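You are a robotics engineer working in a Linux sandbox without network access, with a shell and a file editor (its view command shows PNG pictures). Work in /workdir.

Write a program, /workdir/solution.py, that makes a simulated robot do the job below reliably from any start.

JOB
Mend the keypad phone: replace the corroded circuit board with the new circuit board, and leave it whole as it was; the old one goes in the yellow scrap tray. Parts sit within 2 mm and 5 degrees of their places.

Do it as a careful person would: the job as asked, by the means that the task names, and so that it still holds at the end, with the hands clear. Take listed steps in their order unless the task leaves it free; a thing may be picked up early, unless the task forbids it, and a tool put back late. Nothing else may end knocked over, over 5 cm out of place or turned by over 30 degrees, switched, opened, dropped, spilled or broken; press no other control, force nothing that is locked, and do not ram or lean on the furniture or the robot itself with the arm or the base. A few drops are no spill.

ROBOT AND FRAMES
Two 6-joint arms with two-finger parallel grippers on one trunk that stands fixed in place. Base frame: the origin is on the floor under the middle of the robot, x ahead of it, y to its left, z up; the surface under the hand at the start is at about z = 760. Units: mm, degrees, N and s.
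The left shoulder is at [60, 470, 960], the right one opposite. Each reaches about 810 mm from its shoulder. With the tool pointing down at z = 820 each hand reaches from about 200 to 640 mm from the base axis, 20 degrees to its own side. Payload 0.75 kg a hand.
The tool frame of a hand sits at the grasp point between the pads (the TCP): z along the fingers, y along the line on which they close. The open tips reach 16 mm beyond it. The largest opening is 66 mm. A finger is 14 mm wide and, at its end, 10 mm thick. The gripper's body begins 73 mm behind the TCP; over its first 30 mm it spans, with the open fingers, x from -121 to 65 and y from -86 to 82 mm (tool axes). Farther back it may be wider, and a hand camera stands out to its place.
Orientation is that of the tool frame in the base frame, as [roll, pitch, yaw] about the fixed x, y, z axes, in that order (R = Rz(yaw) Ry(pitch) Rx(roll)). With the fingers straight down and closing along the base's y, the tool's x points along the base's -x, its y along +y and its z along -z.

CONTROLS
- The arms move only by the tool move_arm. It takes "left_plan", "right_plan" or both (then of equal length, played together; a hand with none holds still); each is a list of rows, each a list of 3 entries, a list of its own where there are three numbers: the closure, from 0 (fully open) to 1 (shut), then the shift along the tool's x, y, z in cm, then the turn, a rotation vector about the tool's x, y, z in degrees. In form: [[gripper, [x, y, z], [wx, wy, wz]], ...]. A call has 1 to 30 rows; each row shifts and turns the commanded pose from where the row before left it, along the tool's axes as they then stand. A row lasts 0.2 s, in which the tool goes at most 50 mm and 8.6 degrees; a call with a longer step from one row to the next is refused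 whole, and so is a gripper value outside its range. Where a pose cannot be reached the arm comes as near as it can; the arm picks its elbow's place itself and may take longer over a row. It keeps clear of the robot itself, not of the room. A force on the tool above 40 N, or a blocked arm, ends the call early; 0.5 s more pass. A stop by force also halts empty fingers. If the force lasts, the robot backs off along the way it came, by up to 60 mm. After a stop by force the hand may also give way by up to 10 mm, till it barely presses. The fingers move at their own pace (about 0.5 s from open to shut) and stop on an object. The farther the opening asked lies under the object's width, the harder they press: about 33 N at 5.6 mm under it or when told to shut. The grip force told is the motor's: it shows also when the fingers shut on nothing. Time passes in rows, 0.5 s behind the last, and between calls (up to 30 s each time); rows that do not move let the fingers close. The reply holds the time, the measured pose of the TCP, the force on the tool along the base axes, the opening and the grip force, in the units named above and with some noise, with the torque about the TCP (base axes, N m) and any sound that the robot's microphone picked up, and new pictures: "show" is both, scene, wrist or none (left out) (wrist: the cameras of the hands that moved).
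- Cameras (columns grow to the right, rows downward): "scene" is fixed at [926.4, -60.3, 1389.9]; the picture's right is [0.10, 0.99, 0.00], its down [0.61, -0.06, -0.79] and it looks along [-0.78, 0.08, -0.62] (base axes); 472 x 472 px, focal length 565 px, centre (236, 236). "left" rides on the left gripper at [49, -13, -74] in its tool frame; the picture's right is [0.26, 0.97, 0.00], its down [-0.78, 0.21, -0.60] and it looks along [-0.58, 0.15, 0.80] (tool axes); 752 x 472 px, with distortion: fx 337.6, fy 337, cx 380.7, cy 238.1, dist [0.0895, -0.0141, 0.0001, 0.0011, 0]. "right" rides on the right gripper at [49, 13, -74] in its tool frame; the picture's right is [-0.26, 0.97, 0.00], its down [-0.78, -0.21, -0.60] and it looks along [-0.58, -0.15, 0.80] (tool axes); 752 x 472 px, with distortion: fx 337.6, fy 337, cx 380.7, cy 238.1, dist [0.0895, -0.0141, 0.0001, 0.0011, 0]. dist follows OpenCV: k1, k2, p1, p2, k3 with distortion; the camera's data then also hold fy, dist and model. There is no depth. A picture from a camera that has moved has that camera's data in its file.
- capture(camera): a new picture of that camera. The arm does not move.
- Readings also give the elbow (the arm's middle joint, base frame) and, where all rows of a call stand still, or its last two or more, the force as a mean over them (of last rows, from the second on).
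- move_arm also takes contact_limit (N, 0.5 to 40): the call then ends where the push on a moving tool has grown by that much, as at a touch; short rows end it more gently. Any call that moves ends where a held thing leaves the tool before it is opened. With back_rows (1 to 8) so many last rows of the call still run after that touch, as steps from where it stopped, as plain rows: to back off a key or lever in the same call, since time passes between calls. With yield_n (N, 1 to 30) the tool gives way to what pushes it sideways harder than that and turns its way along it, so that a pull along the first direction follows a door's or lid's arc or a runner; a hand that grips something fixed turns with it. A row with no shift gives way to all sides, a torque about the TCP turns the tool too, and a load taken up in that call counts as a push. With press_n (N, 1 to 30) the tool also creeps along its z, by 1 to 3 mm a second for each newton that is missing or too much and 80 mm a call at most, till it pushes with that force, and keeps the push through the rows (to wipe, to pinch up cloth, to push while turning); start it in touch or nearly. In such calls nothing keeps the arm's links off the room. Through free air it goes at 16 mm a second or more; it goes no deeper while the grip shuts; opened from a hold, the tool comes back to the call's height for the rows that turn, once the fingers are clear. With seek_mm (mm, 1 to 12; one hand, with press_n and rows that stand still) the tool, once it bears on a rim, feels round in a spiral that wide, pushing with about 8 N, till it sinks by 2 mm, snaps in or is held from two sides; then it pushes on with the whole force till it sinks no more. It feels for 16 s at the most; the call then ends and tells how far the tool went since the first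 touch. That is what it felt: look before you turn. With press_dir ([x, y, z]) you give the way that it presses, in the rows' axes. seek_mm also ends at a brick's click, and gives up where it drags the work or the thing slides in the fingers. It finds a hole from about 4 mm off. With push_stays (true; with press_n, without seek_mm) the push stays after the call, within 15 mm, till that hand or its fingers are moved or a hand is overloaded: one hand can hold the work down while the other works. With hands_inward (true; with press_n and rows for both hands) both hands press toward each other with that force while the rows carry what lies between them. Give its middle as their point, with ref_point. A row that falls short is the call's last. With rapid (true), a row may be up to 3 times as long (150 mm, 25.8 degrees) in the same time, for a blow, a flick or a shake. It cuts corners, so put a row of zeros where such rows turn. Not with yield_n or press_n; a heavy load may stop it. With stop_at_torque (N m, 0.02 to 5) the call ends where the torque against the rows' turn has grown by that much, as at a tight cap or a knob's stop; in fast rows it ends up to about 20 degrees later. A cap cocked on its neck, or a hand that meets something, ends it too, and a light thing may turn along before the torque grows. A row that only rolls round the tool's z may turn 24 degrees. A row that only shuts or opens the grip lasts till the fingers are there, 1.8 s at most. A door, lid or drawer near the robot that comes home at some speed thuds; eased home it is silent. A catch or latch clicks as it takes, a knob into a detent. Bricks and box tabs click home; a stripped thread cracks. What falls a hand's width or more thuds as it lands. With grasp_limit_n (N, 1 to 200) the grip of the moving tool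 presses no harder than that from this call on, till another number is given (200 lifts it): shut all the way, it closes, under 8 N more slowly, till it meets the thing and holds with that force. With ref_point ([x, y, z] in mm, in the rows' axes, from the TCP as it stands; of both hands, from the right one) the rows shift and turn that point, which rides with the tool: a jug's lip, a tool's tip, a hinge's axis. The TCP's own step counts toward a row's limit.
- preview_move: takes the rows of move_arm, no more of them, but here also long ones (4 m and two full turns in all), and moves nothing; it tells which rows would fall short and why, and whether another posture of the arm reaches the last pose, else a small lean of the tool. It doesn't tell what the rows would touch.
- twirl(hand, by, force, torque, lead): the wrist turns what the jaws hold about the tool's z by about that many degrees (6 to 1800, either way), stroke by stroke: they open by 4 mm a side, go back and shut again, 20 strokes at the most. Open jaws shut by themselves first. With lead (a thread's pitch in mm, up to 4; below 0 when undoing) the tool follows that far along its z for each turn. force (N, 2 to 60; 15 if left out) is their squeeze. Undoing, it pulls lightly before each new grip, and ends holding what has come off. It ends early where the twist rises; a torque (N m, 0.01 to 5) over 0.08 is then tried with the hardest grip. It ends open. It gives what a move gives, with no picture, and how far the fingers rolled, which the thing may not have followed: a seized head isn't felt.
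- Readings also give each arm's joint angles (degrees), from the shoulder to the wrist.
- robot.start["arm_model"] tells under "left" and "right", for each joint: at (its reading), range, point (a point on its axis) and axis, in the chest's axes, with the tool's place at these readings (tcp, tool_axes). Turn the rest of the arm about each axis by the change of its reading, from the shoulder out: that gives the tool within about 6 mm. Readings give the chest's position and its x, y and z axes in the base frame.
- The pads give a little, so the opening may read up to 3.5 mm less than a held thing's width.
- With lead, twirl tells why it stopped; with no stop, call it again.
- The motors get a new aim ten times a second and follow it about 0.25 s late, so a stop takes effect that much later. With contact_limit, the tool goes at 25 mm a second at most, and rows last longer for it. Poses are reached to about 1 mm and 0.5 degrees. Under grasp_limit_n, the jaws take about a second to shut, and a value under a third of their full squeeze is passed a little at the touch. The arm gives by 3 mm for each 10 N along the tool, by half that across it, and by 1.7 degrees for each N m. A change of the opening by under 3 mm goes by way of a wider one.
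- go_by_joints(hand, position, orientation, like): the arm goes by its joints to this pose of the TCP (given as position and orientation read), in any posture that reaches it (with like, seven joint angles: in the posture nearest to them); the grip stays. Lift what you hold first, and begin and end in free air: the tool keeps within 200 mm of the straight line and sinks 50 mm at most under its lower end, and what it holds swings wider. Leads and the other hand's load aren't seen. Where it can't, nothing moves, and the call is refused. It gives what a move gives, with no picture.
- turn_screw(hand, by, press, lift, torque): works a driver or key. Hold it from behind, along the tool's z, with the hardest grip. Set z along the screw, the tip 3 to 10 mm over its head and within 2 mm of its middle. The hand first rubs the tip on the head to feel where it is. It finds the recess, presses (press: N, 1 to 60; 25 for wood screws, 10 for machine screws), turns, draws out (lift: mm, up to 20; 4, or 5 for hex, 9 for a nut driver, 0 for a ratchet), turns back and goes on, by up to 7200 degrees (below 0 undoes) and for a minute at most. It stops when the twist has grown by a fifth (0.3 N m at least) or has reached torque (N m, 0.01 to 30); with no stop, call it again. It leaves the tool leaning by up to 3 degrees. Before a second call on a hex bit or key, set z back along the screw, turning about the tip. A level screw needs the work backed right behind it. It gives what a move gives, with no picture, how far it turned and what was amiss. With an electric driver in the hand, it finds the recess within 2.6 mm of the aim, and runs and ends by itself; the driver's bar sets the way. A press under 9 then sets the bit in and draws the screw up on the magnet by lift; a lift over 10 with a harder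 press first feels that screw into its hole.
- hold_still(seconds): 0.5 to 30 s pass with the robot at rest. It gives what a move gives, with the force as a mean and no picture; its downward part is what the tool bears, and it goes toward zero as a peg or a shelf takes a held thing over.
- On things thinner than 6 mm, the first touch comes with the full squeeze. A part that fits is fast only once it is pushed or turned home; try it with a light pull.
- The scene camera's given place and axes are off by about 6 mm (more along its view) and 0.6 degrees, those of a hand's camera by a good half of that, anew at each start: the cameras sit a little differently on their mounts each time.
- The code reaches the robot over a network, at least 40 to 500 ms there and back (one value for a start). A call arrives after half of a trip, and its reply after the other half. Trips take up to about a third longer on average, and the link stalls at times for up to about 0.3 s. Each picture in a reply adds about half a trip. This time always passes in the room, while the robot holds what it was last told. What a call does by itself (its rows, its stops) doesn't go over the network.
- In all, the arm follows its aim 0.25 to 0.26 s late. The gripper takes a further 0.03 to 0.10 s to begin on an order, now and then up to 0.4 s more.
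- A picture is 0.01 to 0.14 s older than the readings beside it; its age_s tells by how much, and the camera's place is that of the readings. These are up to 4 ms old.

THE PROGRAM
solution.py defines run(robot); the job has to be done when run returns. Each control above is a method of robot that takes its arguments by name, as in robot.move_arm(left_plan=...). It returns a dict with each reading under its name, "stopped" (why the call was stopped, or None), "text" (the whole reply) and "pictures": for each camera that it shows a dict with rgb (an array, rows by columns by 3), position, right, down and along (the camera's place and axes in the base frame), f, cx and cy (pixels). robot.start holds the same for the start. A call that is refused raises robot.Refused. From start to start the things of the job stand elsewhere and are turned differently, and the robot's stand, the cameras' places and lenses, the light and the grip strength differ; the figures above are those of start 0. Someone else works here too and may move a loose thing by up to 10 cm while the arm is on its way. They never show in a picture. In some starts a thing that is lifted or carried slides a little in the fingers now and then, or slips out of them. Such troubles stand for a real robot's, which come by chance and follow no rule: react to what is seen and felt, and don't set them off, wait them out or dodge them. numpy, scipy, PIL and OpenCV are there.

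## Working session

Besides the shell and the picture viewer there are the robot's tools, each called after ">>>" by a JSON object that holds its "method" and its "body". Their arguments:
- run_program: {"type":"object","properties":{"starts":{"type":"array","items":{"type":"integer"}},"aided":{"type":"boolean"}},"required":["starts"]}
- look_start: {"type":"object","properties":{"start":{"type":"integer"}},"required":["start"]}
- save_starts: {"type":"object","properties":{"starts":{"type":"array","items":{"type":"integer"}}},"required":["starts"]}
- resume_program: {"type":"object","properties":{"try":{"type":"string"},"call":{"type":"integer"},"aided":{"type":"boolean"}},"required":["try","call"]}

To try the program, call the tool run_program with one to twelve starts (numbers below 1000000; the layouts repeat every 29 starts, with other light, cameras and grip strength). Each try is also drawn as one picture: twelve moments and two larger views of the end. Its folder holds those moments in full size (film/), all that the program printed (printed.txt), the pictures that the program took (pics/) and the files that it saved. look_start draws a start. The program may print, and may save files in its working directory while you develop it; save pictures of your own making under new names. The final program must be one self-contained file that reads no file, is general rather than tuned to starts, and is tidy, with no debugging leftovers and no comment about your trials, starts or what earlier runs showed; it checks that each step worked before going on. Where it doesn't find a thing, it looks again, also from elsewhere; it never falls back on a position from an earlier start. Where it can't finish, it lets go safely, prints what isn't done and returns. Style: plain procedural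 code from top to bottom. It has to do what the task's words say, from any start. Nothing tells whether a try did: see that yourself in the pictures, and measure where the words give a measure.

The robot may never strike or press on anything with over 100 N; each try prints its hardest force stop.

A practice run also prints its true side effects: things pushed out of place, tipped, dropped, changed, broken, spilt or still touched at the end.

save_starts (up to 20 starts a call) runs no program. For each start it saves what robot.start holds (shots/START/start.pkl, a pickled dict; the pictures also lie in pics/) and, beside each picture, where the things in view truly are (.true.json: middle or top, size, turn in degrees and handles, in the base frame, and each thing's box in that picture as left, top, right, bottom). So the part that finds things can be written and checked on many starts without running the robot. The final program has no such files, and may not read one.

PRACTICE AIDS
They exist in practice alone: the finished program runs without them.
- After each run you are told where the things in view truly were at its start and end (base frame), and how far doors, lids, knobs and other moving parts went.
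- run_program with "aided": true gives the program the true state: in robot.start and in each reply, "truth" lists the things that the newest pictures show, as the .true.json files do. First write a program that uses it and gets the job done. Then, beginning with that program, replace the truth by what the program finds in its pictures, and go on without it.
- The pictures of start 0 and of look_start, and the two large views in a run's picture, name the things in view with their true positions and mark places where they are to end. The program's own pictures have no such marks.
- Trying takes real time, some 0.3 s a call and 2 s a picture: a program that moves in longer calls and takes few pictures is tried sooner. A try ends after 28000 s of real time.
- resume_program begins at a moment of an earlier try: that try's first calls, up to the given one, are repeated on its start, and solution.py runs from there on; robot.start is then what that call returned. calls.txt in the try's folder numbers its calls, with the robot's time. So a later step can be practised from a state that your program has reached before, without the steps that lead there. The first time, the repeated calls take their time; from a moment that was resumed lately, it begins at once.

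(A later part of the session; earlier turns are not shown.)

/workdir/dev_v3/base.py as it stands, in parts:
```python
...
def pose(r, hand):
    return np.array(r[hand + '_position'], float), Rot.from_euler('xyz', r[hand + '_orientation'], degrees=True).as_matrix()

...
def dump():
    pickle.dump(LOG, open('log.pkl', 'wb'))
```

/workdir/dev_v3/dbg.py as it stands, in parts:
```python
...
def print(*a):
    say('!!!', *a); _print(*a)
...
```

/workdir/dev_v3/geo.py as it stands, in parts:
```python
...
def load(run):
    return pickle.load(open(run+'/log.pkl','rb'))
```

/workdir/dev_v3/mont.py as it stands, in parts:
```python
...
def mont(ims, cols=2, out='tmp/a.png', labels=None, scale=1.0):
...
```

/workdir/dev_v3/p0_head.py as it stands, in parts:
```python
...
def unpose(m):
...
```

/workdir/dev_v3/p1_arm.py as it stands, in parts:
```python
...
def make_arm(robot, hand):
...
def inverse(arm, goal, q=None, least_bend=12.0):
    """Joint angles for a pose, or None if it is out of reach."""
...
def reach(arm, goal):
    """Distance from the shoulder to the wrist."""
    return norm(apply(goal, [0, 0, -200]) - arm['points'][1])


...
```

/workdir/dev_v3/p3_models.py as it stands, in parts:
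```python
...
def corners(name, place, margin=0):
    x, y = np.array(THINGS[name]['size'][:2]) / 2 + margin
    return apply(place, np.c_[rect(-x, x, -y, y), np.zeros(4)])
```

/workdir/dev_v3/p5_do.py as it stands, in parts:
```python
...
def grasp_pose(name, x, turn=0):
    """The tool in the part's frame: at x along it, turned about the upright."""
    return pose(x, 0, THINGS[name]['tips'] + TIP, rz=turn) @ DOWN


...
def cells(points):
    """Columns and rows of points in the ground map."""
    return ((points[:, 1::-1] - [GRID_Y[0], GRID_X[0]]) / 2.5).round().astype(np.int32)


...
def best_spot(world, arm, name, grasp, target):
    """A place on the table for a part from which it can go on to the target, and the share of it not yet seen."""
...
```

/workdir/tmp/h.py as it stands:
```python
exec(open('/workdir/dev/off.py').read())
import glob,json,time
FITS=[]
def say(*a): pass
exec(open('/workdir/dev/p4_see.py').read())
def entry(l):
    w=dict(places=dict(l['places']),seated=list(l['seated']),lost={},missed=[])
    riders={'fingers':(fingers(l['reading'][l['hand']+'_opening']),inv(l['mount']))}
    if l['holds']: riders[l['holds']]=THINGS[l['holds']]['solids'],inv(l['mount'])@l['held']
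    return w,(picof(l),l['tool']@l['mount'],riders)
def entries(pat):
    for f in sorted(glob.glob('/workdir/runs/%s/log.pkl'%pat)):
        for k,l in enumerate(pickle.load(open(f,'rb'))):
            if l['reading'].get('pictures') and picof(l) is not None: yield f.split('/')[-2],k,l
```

```bash
cd /workdir; cat tmp/g1.py; grep -n "" runs/034_start28/trace.txt | sed -n '50,80p' | cut -c1-160; grep -n -B12 -A12 "!!!" runs/034_start36/trace.txt | cut -c1-170 | head -40;  grep -n -B3 -A8 "!!!" runs/034_start37/trace.txt | cut -c1-170 | head -30
```

```text
exec(open('/workdir/dev/off.py').read())
ims=[]
for f in sys.argv[1:]:
    L=pickle.load(open(f+'/log.pkl','rb'))
    l=[l for l in L if 'ground' in l][-1]; g=l['ground']
    im=np.array([[90,90,90],[255,255,255],[0,0,160]],np.uint8)[g]
    X,Y=np.meshgrid(np.arange(150,700,2.5),np.arange(-650,650,2.5),indexing='ij')
    for s in (470,-470): im[np.abs(np.hypot(X-60,Y-s)-585)<1.3]=(0,160,0)
    im[(X%100==0)&(Y%10==0)]=(200,100,0); im[(Y%100==0)&(X%10==0)]=(200,100,0)
    for n,p in L[-1]['places'].items():
        o=corners(n,p); cv2.polylines(im,[((o[:,1::-1]-[-650,150])/2.5).round().astype(np.int32)],True,(255,0,255))
    ims.append(im[::-1,::-1].copy())
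mont(ims,1,scale=2,labels=sys.argv[1:])
50: 35  257 r take9  [ 2.5 -0.3  8.9  0.   0.  -0.2] F [ 0. -1.  0.] o 47.9   hol 0.91/0.71 
51: 36  259 r take0  [ 3.3  1.5 -0.3  0.4 -0.3  0. ] F [-2. -2.  0.] o 47.9   hol 0.89/0.71 
52: 37  261 r take0  [ 2.1  0.4 -0.6  0.  -0.3 -0.1] F [0. 0. 3.] o 47.8   hol 0.88/0.70 
53: 38  263 r grip   [324.1 -57.  803.2   0.   -0.2   0.1] F [0. 0. 0.] o 40.6   
54: 39  266 r lift   [322.8 -58.7 816.5  -0.5  -0.1   0.1] F [-1. -2.  0.] o 40.6   old 0.83/0.75 [1.  0.1 0.2 0.1 0.1 0. ]
55: 40  276 r tray   [ 4.1  6.2 60.2 -0.9  0.9  0.3] F [-2. -1.  0.] o 40.6   old 0.89/0.77 tra 0.87/0.87 
56: 41  279 r tray   [ 0.2  2.9 34.5  0.3 -0.5  0.2] F [-1. -1. -1.] o 40.6   old 0.92/0.83 tra 0.88/0.86 
57: 42  283 r lower  [ 0.6  4.8  2.1  0.4 -0.5  0.2] F [-2. -1.  7.] o 40.6 stopped in row 14   
58: 43  289 r look   [-33.9   1.3  56.4  -0.5   0.3  -3.1] F [1. 2. 0.] o 47.9   old 0.93/0.83 tra 0.92/0.58 old 0.93/0.83 old board moved 2 slope 0.5
59:PLAN new board seat left -20 0 table 4.6 short 0.0
60: 44  306 l adjust [307.7 -20.1 931.8  -2.9  -2.  -61.4] F [0. 1. 0.] o 66.0   hol 0.84/0.79 hol 0.84/0.79 [ 0.8  0.  -0.4  1.8 -0.3  1.4]
61: 45  312 l adjust [327.4 -27.2 872.7   0.2   0.4 -62.1] F [-1.  1. -1.] o 66.0   hol 0.83/0.78 hol 0.83/0.78 [ 0.7  0.  -0.3  1.9 -0.3  1.1]
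62: 46  317 l survey [192.6 -44.  996.1  -1.6  -2.9 -75.8] F [ 0.  0. -1.] o 66.0   
63: 47  323 l survey [ 195.2   62.  1004.    -0.1   -0.6  -72.2] F [ 0. -2.  0.] o 66.0   
64: 48  332 l survey [192.8 -41.4 991.8  -1.6  -2.3 -75.6] F [ 2. -6.  1.] o 66.0   
65: 49  338 l survey [ 192.3   62.9 1003.8   -0.4   -0.5  -71.9] F [0. 0. 0.] o 66.0   
66: 50  347 l survey [192.4 -38.9 993.   -1.4  -1.8 -75.5] F [0. 2. 0.] o 66.0   
67: 51  353 l survey [ 194.6   62.  1002.4   -0.6   -0.6  -72. ] F [-1. -1.  0.] o 66.0   
68: 52  363 l survey [192.3 -41.1 997.4  -1.7  -2.4 -75.7] F [ 0.  5. -3.] o 66.0   
69: 53  369 l survey [ 193.4   62.  1000.6   -0.4   -0.5  -71.9] F [ 1. -2.  1.] o 66.0   
70:!!! no bare place is seen for the new board
71:PLAN new board seat left -20 0 table 4.0 short 0.0
72: 54  380 l survey [193.1 -40.4 995.2  -1.7  -2.3 -75.6] F [ 0.  1. -1.] o 66.0   
73: 55  386 l survey [ 193.    61.8 1001.1   -0.3   -0.6  -72. ] F [ 0. -3.  0.] o 66.0   
74: 56  395 l survey [ 192.1  -40.3 1000.    -1.9   -2.5  -75.5] F [ 0.  1. -1.] o 66.0   
75: 57  401 l survey [193.5  61.5 999.6  -0.3  -0.4 -72.3] F [1. 0. 0.] o 66.0   
76: 58  410 l survey [192.5 -40.9 994.6  -1.9  -2.2 -75.3] F [-1.  5. -2.] o 66.0   
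77: 59  416 l survey [193.1  62.9 997.7  -0.2  -0.3 -71.9] F [0. 0. 0.] o 66.0   
78: 60  425 l survey [192.6 -42.1 992.5  -1.4  -1.9 -75.5] F [ 0.  4. -2.] o 66.0   
79: 61  431 l survey [ 193.4   61.8 1002.1   -0.6   -0.8  -72.1] F [ 0. -2.  0.] o 66.0   
80:!!! no bare place is seen for the new board
83-    heard: pop 366
84-    heard: snap 371
85- 65  371 l press  [-1.3 -1.4 -4.   0.2  0.2 -0.3] F [-2.  2.  2.] o 25.6 stopped in row 9 (  
86- 66  376 l look   [-36.7   0.9  53.3   0.2  -0.5  -0.1] F [ 0.  0. -1.] o 63.5   fra 0.91/0.79 frame moved 1 slope 0.3
87- 67  376 l check  [-0.5 -0.2  0.7 -0.1  0.5  0.1] F [ 0.  0. -1.] o 63.5   hol 0.94/0.85 frame 0.6 [0.3 0.2 1.1 1.2]
88-PLAN battery seat left 0 0 direct 0.0 short 0.0
89- 68  382 l look   [-22.3  -2.9  87.5  -0.5  -0.4  -0.4] F [-1.  1.  0.] o 50.4   bat 0.88/0.90 battery moved 2 slope 0.6
90- 69  385 l take23 [-0.3  1.1 26.3 -0.1  0.1  0.3] F [1. 0. 0.] o 50.4   bat 0.91/0.91 
91- 70  388 l take0  [ 1.2  0.7  2.2 -0.1  0.   0.3] F [ 0.  0. -1.] o 50.4   bat 0.92/0.89 
92- 71  390 l take0  [ 1.2 -0.7  2.1 -0.3 -0.1 -0.2] F [-1.  0.  0.] o 50.4   bat 0.92/0.88 
93- 72  392 l take0  [ 1.8 -0.7  1.8  0.   0.   0.2] F [-1.  1.  0.] o 50.4   bat 0.92/0.87 
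94- 73  394 l grip   [418.5 391.4 782.2  -0.3  -0.2   0.2] F [0. 0. 0.] o 0.0   
95:!!! the fingers missed the battery
96- 74  403 l survey [ 361.3  405.7 1000.4   -0.2    0.   -12.2] F [ 1.  0. -1.] o 66.1   
97-find battery [415.1 393.1]  bat m1.14 0.88/0.92 [412.8 373.6 770.   -1.9   4.    0.9]
98-PLAN battery seat left 0 0 direct 3.0 short 0.9
99- 75  410 l look   [-24.5   0.8  92.7   0.3  -0.4  -0.4] F [-1.  0.  0.] o 49.9   bat 0.88/0.89 battery moved 7 slope 0.5
100- 76  413 l survey [ 360.8  387.2 1000.7   -0.1   -0.3  -15.3] F [-1.  1.  0.] o 66.3   
101- 77  417 l touch  [419.4 371.8 829.6  -0.1   0.3 -15.1] F [ 0. -1.  0.] o 66.3   bat 0.88/0.93 bat 0.88/0.89 [416.  372.1 761.3  -0.1   2.6   1. ] shift [17.7 17.7  0
102- 78  422 l touch  [ 0.3  0.4 -5.   0.   0.3  0.1] F [-1.  0.  1.] o 20.1 stopped in row 9 (  
103- 79  426 l slid   [ 3.3 -3.7 -5.2 -0.2 -0.7 -0.1] F [-2. -2. 12.] o 20.3   
104-PLAN battery seat left 0 0 direct 0.0 short 0.0
105- 80  430 l look   [-21.9   4.   84.4   0.3  -0.7   0.2] F [ 2. -1.  1.] o 50.1   bat 0.88/0.91 battery moved 5 slope 0.5
106- 81  433 l take23 [-0.2 -1.5 25.5  0.2  0.  -0.1] F [0. 0. 0.] o 50.1   bat 0.91/0.91 
107- 82  435 l take0  [ 0.2 -1.3  2.   0.   0.1 -0.3] F [0. 0. 0.] o 50.1   bat 0.92/0.87 
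--
147-119  556 l grip   [335.   43.7 815.7  -0.4   0.4  -0.3] F [ 1. -2.  0.] o 52.6   
148-120  559 l lift   [334.1  44.9 832.1  -0.4   0.5  -0.3] F [0. 0. 0.] o 52.6   cov 0.84/0.81 [-2.7  0.1  0.  -0.5  0.   0.2]
149-121  563 l seat8  [ 0.  -1.7 11.1 -0.1  0.1  0.1] F [0. 1. 0.] o 52.6   cov 0.90/0.82 hol 0.85/0.67 cov 0.82/0.81 hol 0.91/0.72 
150-122  565 l seat3  [-0.6  0.3  2.4 -0.1  0.   0.1] F [ 0.  1. -1.] o 52.6   cov 0.93/0.82 hol 0.91/0.78 
151-123  571 l look   [-36.9   1.5  52.8   0.1  -0.2  -0.1] F [ 0. -1.  0.] o 64.7   cov 0.84/0.87 cover moved 1 slope 0.5
152-124  571 l check  [-0.1 -0.5  2.   0.2  0.4 -0.1] F [ 0. -1.  0.] o 64.7   hol 0.90/0.84 cover 0.6 [1.5 1.7 2.5 2.4]
153-    heard: snap 578
154-125  578 l press  [-0.4 -0.9 -2.5 -0.2 -0.1 -0.1] F [-1.  2.  3.] o 26.9 stopped in row 9 (  
155-126  585 l press  [ 1.7  0.2 -3.2 -0.3 -0.3 -0.1] F [-2.  2.  4.] o 26.7 stopped in row 11   
156-127  593 l press  [-0.4  0.2 -2.8  0.1  0.1  0. ] F [-2.  1.  0.] o 26.5 stopped in row 8 (  
157-128  597 l look   [-35.    0.7  55.5  -0.1  -0.5  -0.2] F [ 0. -1. -1.] o 64.4   cov 0.84/0.87 cover moved 1 slope 0.4
158-129  597 l check  [-0.3 -0.2  0.8  0.2  0.4  0. ] F [ 0. -1. -1.] o 64.4   hol 0.94/0.84 cover 0.3 [0.3 0.5 1.2 1. ]
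159:!!! The phone is mended and the old board is in the tray.
120- 96  498 l take0  [ 1.4  0.6  1.3  0.  -0.1 -0.1] F [ 1. -1.  0.] o 50.4   bat 0.92/0.90 
121- 97  500 l grip   [409.7 372.6 783.   -0.4   0.1   0. ] F [0. 0. 0.] o 38.9   
122- 98  502 l lift   [408.  373.3 797.8  -0.2   0.3  -0.1] F [ 1.  0. -2.] o 38.9   bat 0.91/0.85 [ 1.4  0.1  1.2 -0.1  0.1 -0.1]
123:!!! the left hand was stopped: stopped in row 9 (left hand): the held thing left the tool; the commanded pose is now the measured one
124- 99  512 l survey [352.  388.2 999.4   0.   -0.1 -15.8] F [ 0.  0. -1.] o 66.1   
125-find battery [407.1 373.7]  bat m1.15 0.88/0.95 [404.7 369.9 761.5  -2.5   4.6   8.3]
126-PLAN battery seat left 0 0 direct 0.0 short 0.0
127-100  520 l look   [-21.   -2.1  86.2   0.   -0.8  -0.7] F [ 0.  0. -1.] o 50.1   bat 0.88/0.91 battery moved 1 slope 0.5
128:!!! the battery is not where it was
129-101  528 l survey [350.8 386.9 999.9   0.    0.  -16. ] F [1. 0. 0.] o 65.8   bat 0.11/-0.30 
130-find battery [405.2 371.1]  bat m1.14 0.88/0.93 [464.2 392.2 761.4  -1.2   6.4   8.4]
131-PLAN battery seat left 0 0 direct 3.0 short 0.0
132-102  534 l look   [-25.1   0.4  82.9   0.3  -0.1  -0.4] F [-3.  0.  0.] o 50.3   bat 0.88/0.91 battery moved 1 slope 0.5
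133-103  537 l take23 [-0.5 -1.3 22.8  0.   0.2  0. ] F [-2.  0. -1.] o 50.3   bat 0.91/0.92 
134-104  539 l take0  [ 0.7 -1.6  1.4  0.   0.3 -0.1] F [-1.  0.  0.] o 50.3   bat 0.92/0.89 
135-105  541 l grip   [466.1 392.4 783.3  -0.3   0.3   8.7] F [0. 0. 0.] o 38.6   
136-106  544 l lift   [464.7 392.8 798.2  -0.2   0.5   8.8] F [ 0.  0. -1.] o 38.6   bat 0.91/0.84 [ 0.7  0.1  1.4  0.1  0.4 -0. ]
--
158-126  630 l press  [-0.4 -1.1 -0.8  0.2  0.2  0.1] F [0. 0. 5.] o 26.1 stopped in row 7 (  
159-127  634 l look   [-35.   -2.   56.3   0.2  -0.6   0. ] F [ 1. -3. -1.] o 64.3   cov 0.92/0.83 cover moved 1 slope 0.7
160-128  634 l check  [-0.4 -0.2  1.1 -0.5  0.4  0.2] F [ 1. -3. -1.] o 64.3   hol 0.94/0.78 cover 0.5 [0.8 0.4 1.3 1.7]
161:!!! The phone is mended and the old board is in the tray.
```

```bash
cd /workdir; for d in runs/03[234]_*; do echo "$(basename $d) $(grep '^mount' $d/trace.txt | sed 's/mount //; s/\] \[.*/]/' | tr '\n' ' ')"; grep ' press ' $d/trace.txt | sed 's/[][]/ /g' | awk '{printf "  %s %s(%s)", $3, $7, $14}'; echo; grep ' grip ' $d/trace.txt | sed 's/.* o //' | tr -d ' ' | tr '\n' ' '; echo; done; python tmp/g1.py runs/034_start28
```

```text
032_start16 left [-1.8 -3.6  6.6  0.  -0.  -0.2] right [ 0.3 -0.2 -0.6 -0.  -0.2  0.3] 


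032_start28 left [-1.4  0.9 -0.3  0.1 -0.1 -0.1] right [-0.4 -2.4  0.1  0.1 -0.   0. ] 

52.5 38.8 51.4 39.0 
032_start40 left [-1.2 -1.2  1.1  0.1  0.1 -0.4] right [ 1.8  0.4  2.3 -0.1 -0.1 -0.1] 
  l -3.6(3.)  l -3.2(2.)  l -2.9(6.)  l -2.9(5.)  l -2.3(1.)  l -2.8(6.)
52.5 38.9 50.9 40.9 40.7 41.0 51.1 38.6 52.1 
032_start46 left [ 1.8 -0.4 -1.9  0.2  0.3 -0.2] right [-1.7 -2.3 -0.2  0.1 -0.1  0.3] 
  r -0.5(-1.)  r -0.8(4.)  r -2.1(3.)  r -2.(-1.)  r -1.6(4.)  r -2.2(6.)
52.6 38.7 51.5 39.2 41.2 40.9 51.1 38.7 52.4 
032_start47 left [-2.  -2.8  2.4  0.2 -0.1 -0.1] right [-2.  -1.7  3.2  0.1 -0.1  0.3] 
  l -0.5(4.)  l -3.6(6.)  l -2.6(4.)  l -1.3(6.)  l -1.3(7.)  l -1.5(5.)
52.2 39.1 51.2 41.0 40.2 39.1 51.2 39.0 52.4 
032_start6 left [ 0.5 -1.8 -8.1 -0.   0.1 -0. ] right [ 2.1 -3.6 -1.9  0.2 -0.   0.2] 
  r -1.4(0.)  r -2.9(0.)  r -1.6(0.)  r -2.3(2.)  r -2.7(2.)  r -2.2(1.)
52.4 38.8 50.9 41.1 40.8 38.9 51.1 39.0 52.3 
033_start16 left [-1.8 -3.6  6.6  0.  -0.  -0.2] right [ 0.3 -0.2 -0.5 -0.  -0.2  0.3] 
  l -2.3(2.)  l -2.2(6.)  l -4.9(1.)  l -2.9(7.)  l -2.8(7.)  l -3.1(6.)
52.6 38.7 51.1 38.7 38.5 38.7 40.7 50.9 38.6 52.3 52.4 
033_start28 left [-1.4  0.8 -0.2  0.1 -0.1 -0.1] right [-0.5 -2.5 -0.1  0.1 -0.   0. ] 

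52.5 39.0 51.2 38.7 
033_start29 left [-2.6 -0.   0.6  0.2 -0.1 -0.1] right [ 3.9 -0.3  2.7  0.1  0.1  0. ] 
  r -2.2(7.)  r -3.7(7.)  r -3.7(2.)  r -3.2(4.)  r -2.6(6.)  r -3.(4.)
52.6 39.1 51.2 41.0 38.8 39.2 0.0 0.0 51.2 51.2 38.9 52.6 
033_start32 left [-3.1  2.7 -2.9  0.1  0.  -0.2] right [-0.5  2.3  4.  -0.1 -0.1  0.1] 
  l 0.3(4.)  l -2.2(3.)  l -1.2(3.)  l -0.6(5.)  l -0.6(3.)  l -0.3(3.)
52.2 38.6 51.0 38.7 40.8 51.1 39.0 38.8 52.1 
033_start33 left [-1.7  0.2 -2.6  0.2  0.  -0. ] right [ 1.  -1.4 -1.7  0.1  0.1  0.2] 

52.3 38.8 39.1 51.3 45.7 0.2 45.4 45.3 45.2 45.6 
033_start34 left [-2.1  1.7  5.6 -0.  -0.   0.2] right [-1.5  2.6  4.1  0.  -0.1 -0.1] 
  r -1.5(4.)  r -4.(4.)  r -2.1(0.)  r -1.6(-1.)  r -2.5(1.)  r -2.3(6.)
52.4 38.7 51.4 41.0 38.9 41.1 50.9 38.9 52.4 
034_start28 left [-1.4  0.8 -0.1  0.1 -0.1 -0.1] right [-0.5 -2.4  0.3  0.1 -0.   0. ] 

52.5 38.7 51.3 40.6 
034_start31 left [-3.6  0.3 -3.1  0.1 -0.2  0. ] right [ 1.2  2.3 -0.7  0.1  0.3 -0.2] 
  l 1.1(5.)  l -1.9(3.)  l -1.5(3.)  l -1.3(3.)  l -1.5(4.)  l -1.5(4.)
52.3 39.0 51.3 38.9 39.1 40.9 51.5 39.1 52.4 
034_start33 left [-1.7  0.2 -2.6  0.2  0.  -0. ] right [ 1.  -1.4 -2.   0.1  0.1  0.2] 
  l 1.4(4.)  l -1.7(5.)  l -1.7(3.)  l -1.4(3.)  l -1.5(6.)  l -1.6(3.)
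52.4 38.9 51.2 40.7 40.7 40.8 51.2 38.8 52.2 52.2 52.4 
034_start36 left [-1.9  2.1 -4.7  0.1 -0.1 -0.3] right [ 0.9  0.9 -4.7 -0.   0.1 -0.2] 
  l -1.3(6.)  l -3.4(0.)  l -4.(2.)  l -2.5(3.)  l -3.2(4.)  l -2.8(0.)
52.5 39.0 51.2 40.9 40.8 51.3 0.0 39.1 52.5 52.9 52.6 
034_start37 left [ 3.1  0.  -4.1 -0.1  0.2  0.1] right [ 1.6  1.7 -4.1  0.   0.1  0.4] 
  l 1.1(7.)  l -2.3(2.)  l -1.4(3.)  l -0.8(3.)  l -0.8(5.)  l -0.8(5.)
52.1 38.8 51.1 40.8 41.0 40.8 40.7 51.2 38.9 38.6 52.5 
034_start38 left [ 1.5  2.9  3.5  0.1 -0.2 -0.4] right [-0.7  1.2  0.2 -0.2 -0.   0.3] 
  r -1.2(-1.)  r -1.5(0.)  r 1.1(0.)
52.4 38.7 51.0 38.8 38.6 40.7 40.8 50.9 51.2 38.9 52.6 52.2 52.0 52.3 52.3 52.3 52.3 52.2 52.6 52.1 52.4 52.2 52.3 
```

View /workdir/tmp/a.png

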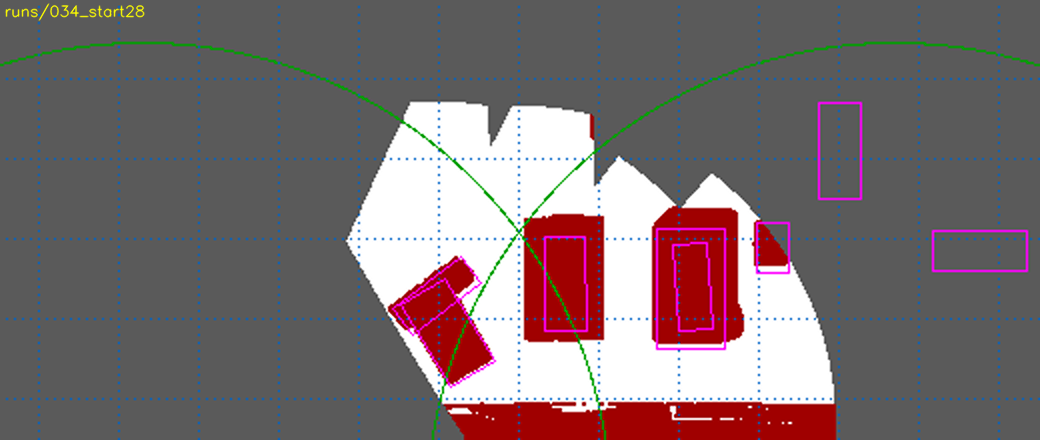

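```bash
cd /workdir; cat dev/off.py | head -40; cat > tmp/t3.py <<'EOF'
exec(open('/workdir/tmp/h.py').read())
exec(open('/workdir/dev/p5_do.py').read())
L=pickle.load(open('/workdir/runs/034_start28/log.pkl','rb'))
st=pickle.load(open('/workdir/shots/28/start.pkl','rb'))
class R: start=st
arms={h:make_arm(R,h) for h in ('left','right')}
ims=[]
for k in (46,47,48,49):
    l=L[k]; w,v=entry(l); w['arms']=arms; w['ground']=l['ground'].copy()
    p,doubt=best_spot(w,arms['left'],'new board',grasp_pose('new board',-20),'seat')
    print(k,unpose(p).round(1),doubt,(w['ground']==0).all())
    g=l['ground']; im=np.array([[90,90,90],[255,255,255],[0,0,160]],np.uint8)[g]
    for n,q in list(l['places'].items())+[('new board',p)]:
        cv2.polylines(im,[cells(corners(n,q))],True,(255,0,255))
    ims.append(im[:130,180:340][::-1,::-1].copy())
mont(ims,2,scale=3)
EOF
python tmp/t3.py
```

```text
import sys, pickle
sys.path.insert(0,'/workdir/dev')
from mont import mont
from geo import ortho, load
for _f in ('p0_head','p1_arm','p2_fit','p3_models'): exec(open('/workdir/dev/%s.py'%_f).read())
np.set_printoptions(precision=2, suppress=True, linewidth=200)
def draw(pic,fs,sc=2,gamma=.8):
    im=cv2.resize((255*(pic['rgb'][:,:,::-1]/255.)**gamma).astype(np.uint8),None,fx=sc,fy=sc,interpolation=cv2.INTER_CUBIC)
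    for f in (fs if isinstance(fs,list) else [fs]):
        if 'dbg' not in f: continue
        uv=(project(pic,apply(f['seen'],f['dbg']['P']))+.5)*sc-.5
        for q,g in zip(uv,f['dbg']['good']): cv2.circle(im,(int(q[0]*16),int(q[1]*16)),14,(0,255,0) if g else (0,0,255),-1,cv2.LINE_AA,4)
    return im
def calib(q,free,views,iters=4,sigma=(5,5,5,3,3,3),reach=(4,3),psig=3.):
    """views: dict(pic,seen,others,fn)"""
    q=dict(q)
    for it in range(iters):
        n=len(free); H=np.eye(n)/psig**2; b=np.zeros(n); fs=[]
        for v in views:
            g=v['fn']; f=fit(v['pic'],g(q),v['seen'],sigma,v.get('others',()),reaches=reach); fs.append(f)
            if 'dbg' not in f: continue
            d=f['dbg']; M=v['seen']=f['seen']; w=d['ok']*np.clip(1-(d['e']/3)**2,0,1)**2
            uv=project(v['pic'],apply(M,d['P'])); e=((d['uv']-uv)*d['nrm']).sum(1)
            Jp=np.array([((project(v['pic'],apply(M@pose(*x),d['P']))-uv)*d['nrm']).sum(1)*100 for x in .01*np.eye(6)]).T; Jq=[]
            for k in free:
                P=np.vstack([s['edges'] for s in g({**q,k:q[k]+1e-5})])[d['idx'],:3]
                Jq.append(((project(v['pic'],apply(M,P))-uv)*d['nrm']).sum(1)*1e5)
            Jq=np.array(Jq).T; Jq[np.abs(Jq)>100]=0
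            Hp=inv((Jp.T*w)@Jp+np.diag(np.array(sigma,float)**-2)); X=(Jq.T*w)@Jp
            H+=(Jq.T*w)@Jq-X@Hp@X.T; b+=(Jq.T*w)@e-X@Hp@((Jp.T*w)@e)
        d=np.linalg.solve(H,b); sd=np.sqrt(np.diag(inv(H)))
        for k,x in zip(free,d): q[k]+=x
    print(', '.join(f'{k}={q[k]:.2f}({s:.2f})' for k,s in zip(free,sd)))
    print('share',np.array([f['share'] for f in fs]),'rms',np.array([np.sqrt((f['dbg']['e'][f['dbg']['good']]**2).mean()) if 'dbg' in f else 0 for f in fs]))
    return q,fs
def picof(l): return l['reading']['pictures'].get(l['hand'])
def hand_of(l): return [(fingers(l['reading'][l['hand']+'_opening']), inv(l['mount']))]Traceback (most recent call last):
  File "/workdir/tmp/t3.py", line 6, in <module>
    arms={h:make_arm(R,h) for h in ('left','right')}
            ~~~~~~~~^^^^^
  File "<string>", line 14, in make_arm
KeyError: 'arm_model'
```

View /workdir/tmp/a.png

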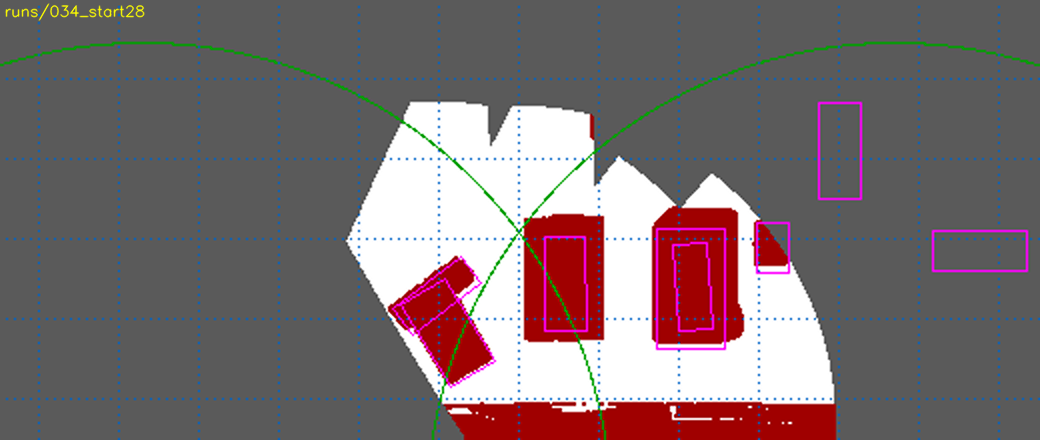

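```bash
cd /workdir; ls *.pkl tmp/*.pkl dev/*.pkl 2>/dev/null; find runs -name "*.pkl" ! -name log.pkl | head; grep -l arm_model -r --include=*.pkl . 2>/dev/null | head -3
```

```text
tmp/D.pkl
tmp/F.pkl
tmp/Q.pkl
tmp/R_024_start1.pkl
tmp/R_024_start6.pkl
tmp/R_027_start1.pkl
tmp/state.pkl
tmp/v3.pkl
tmp/views.pkl
tmp/views2.pkl
./tmp/D.pkl
./runs/006_start0/log.pkl
./runs/023_start1/log.pkl
```

```bash
cd /workdir; python - <<'EOF'
import pickle
for f in ('runs/006_start0/log.pkl','runs/023_start1/log.pkl'):
    L=pickle.load(open(f,'rb'))
    def walk(o,d=0):
        if isinstance(o,dict):
            if 'arm_model' in o: return o
            for v in o.values():
                r=walk(v,d+1)
                if r is not None: return r
        elif isinstance(o,(list,tuple)) and d<3:
            for v in o:
                r=walk(v,d+1)
                if r is not None: return r
    s=walk(L)
    if s is not None:
        s={k:v for k,v in s.items() if k!='pictures'}; pickle.dump(s,open('tmp/start.pkl','wb')); print(f,s.keys()); break
EOF
cat >> tmp/h.py <<'EOF'
exec(open('/workdir/dev/p5_do.py').read())
class R: start=pickle.load(open('/workdir/tmp/start.pkl','rb'))
ARMS={h:make_arm(R,h) for h in ('left','right')}
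EOF
cat > tmp/t3.py <<'EOF'
exec(open('/workdir/tmp/h.py').read())
L=pickle.load(open('/workdir/runs/034_start28/log.pkl','rb'))
ims=[]
for k in (46,47,48,49):
    l=L[k]; w,v=entry(l); w['arms']=ARMS; w['ground']=l['ground'].copy()
    p,doubt=best_spot(w,ARMS['left'],'new board',grasp_pose('new board',-20),'seat')
    print(k,unpose(p).round(1),doubt,(w['ground']==0).all())
    g=l['ground']; im=np.array([[90,90,90],[255,255,255],[0,0,160]],np.uint8)[g]
    for n,q in list(l['places'].items())+[('new board',p)]:
        cv2.polylines(im,[cells(corners(n,q))],True,(255,0,255))
    ims.append(im[:130,180:340][::-1,::-1].copy())
mont(ims,2,scale=3)
EOF
python tmp/t3.py
```

```text
runs/006_start0/log.pkl dict_keys(['stopped', 'text', 'time', 'left_position', 'left_orientation', 'left_ft_force', 'left_wrist_torque', 'left_opening', 'left_gripper_force', 'left_joint angles', 'left_elbow', 'right_position', 'right_orientation', 'right_ft_force', 'right_wrist_torque', 'right_opening', 'right_gripper_force', 'right_joint angles', 'right_elbow', 'chest position', 'chest axes', 'arm_model'])
46 [210.  10. 760.   0.   0. -30.] 0.7172343 False
47 [ 210.  -107.5  760.     0.     0.   -60. ] 1.0 True
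48 [210.  10. 760.   0.   0. -30.] 0.67182666 False
49 [ 210.  -107.5  760.     0.     0.   -60. ] 1.0 True
```

View /workdir/tmp/a.png

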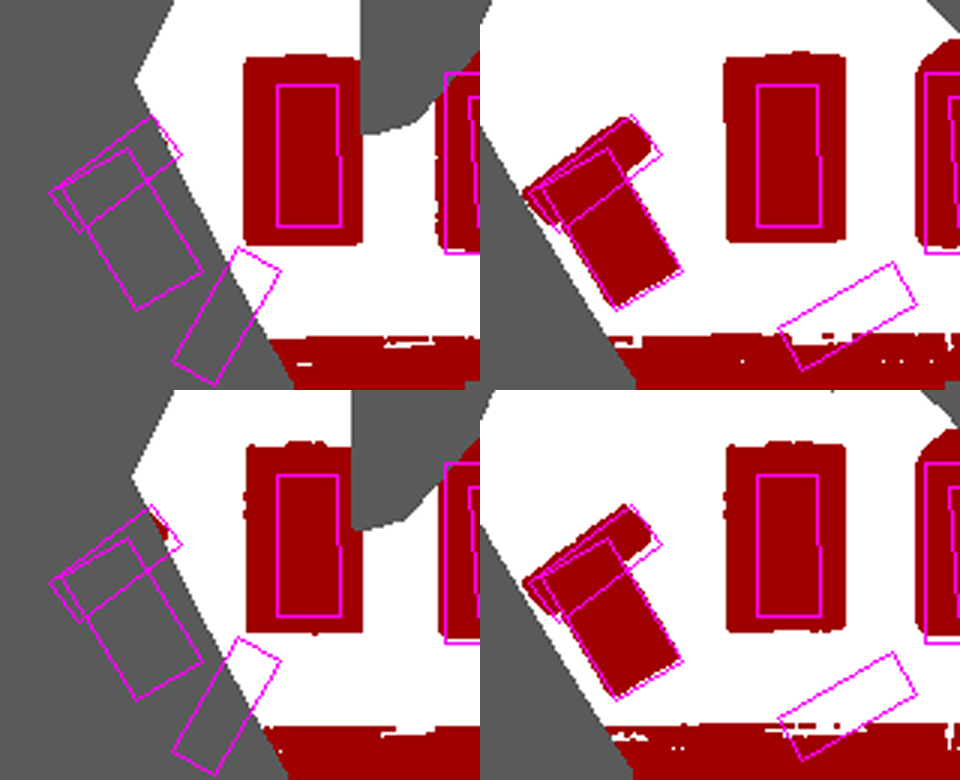

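```bash
cd /workdir; cat > tmp/t3.py <<'EOF'
exec(open('/workdir/tmp/h.py').read())
print(ARMS['left']['range'])
L=pickle.load(open('/workdir/runs/034_start28/log.pkl','rb'))
l=L[47]; print(unpose(l['places']['new board']), unpose(l['places']['holder']))
for y in (-60,-30,0,30):
  for yaw in (60,75,90,105):
    p=pose(228,y,760,rz=yaw); g=grasp_pose('new board',-20)
    print(y,yaw,[ (lambda q: None if q is None else q.round())(inverse(ARMS[h],p@g)) for h in ARMS],[round(reach(ARMS[h],p@g)) for h in ARMS])
EOF
python tmp/t3.py
```

```text
[[-175.  175.]
 [-104.   70.]
 [   2.  178.]
 [-175.  175.]
 [-105.  126.]
 [-175.  175.]]
[328.67 103.06 773.71 -15.02  12.04 -51.71] [343.07 -57.88 760.     0.     0.     0.14]
-60 60 [array([ 74.,  58.,  51.,   0.,  72., 134.]), array([ 68.,  31., 103.,   0.,  46.,   8.])] [571, 423]
-60 75 [array([ 73.,  59.,  49.,   0.,  73., 148.]), array([ 67.,  31., 103.,  -0.,  46.,  -8.])] [574, 423]
-60 90 [array([ 73.,  59.,  47.,   0.,  73., 163.]), array([ 67.,  32., 102.,  -0.,  46., -23.])] [576, 425]
-60 105 [None, array([ 66.,  32., 101.,  -0.,  47., -39.])] [577, 428]
-30 60 [array([ 73.,  51.,  64.,   0.,  65., 133.]), array([69., 35., 95.,  0., 50.,  9.])] [542, 451]
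-30 75 [array([ 73.,  51.,  63.,   0.,  66., 147.]), array([69., 35., 95., -0., 50., -6.])] [545, 451]
-30 90 [array([ 72.,  52.,  62.,   0.,  66., 162.]), array([ 68.,  35.,  95.,  -0.,  50., -22.])] [548, 452]
-30 105 [None, array([ 68.,  36.,  94.,  -0.,  50., -38.])] [548, 455]
0 60 [array([ 72.,  45.,  75.,   0.,  59., 132.]), array([71., 40., 87.,  0., 54., 11.])] [513, 480]
0 75 [array([ 72.,  46.,  74.,   0.,  60., 146.]), array([70., 40., 87., -0., 54., -5.])] [517, 479]
0 90 [array([ 71.,  46.,  73.,   0.,  60., 161.]), array([ 69.,  40.,  86.,  -0.,  54., -21.])] [519, 480]
0 105 [None, array([ 69.,  40.,  86.,  -0.,  54., -36.])] [520, 483]
30 60 [array([ 71.,  40.,  85.,   0.,  55., 131.]), array([72., 44., 77.,  0., 59., 12.])] [485, 508]
30 75 [array([ 70.,  41.,  84.,   0.,  55., 145.]), array([71., 44., 77., -0., 58., -4.])] [488, 508]
30 90 [array([ 70.,  41.,  83.,   0.,  56., 160.]), array([ 71.,  44.,  77.,  -0.,  59., -19.])] [491, 509]
30 105 [None, array([ 70.,  45.,  76.,  -0.,  59., -35.])] [492, 511]
```

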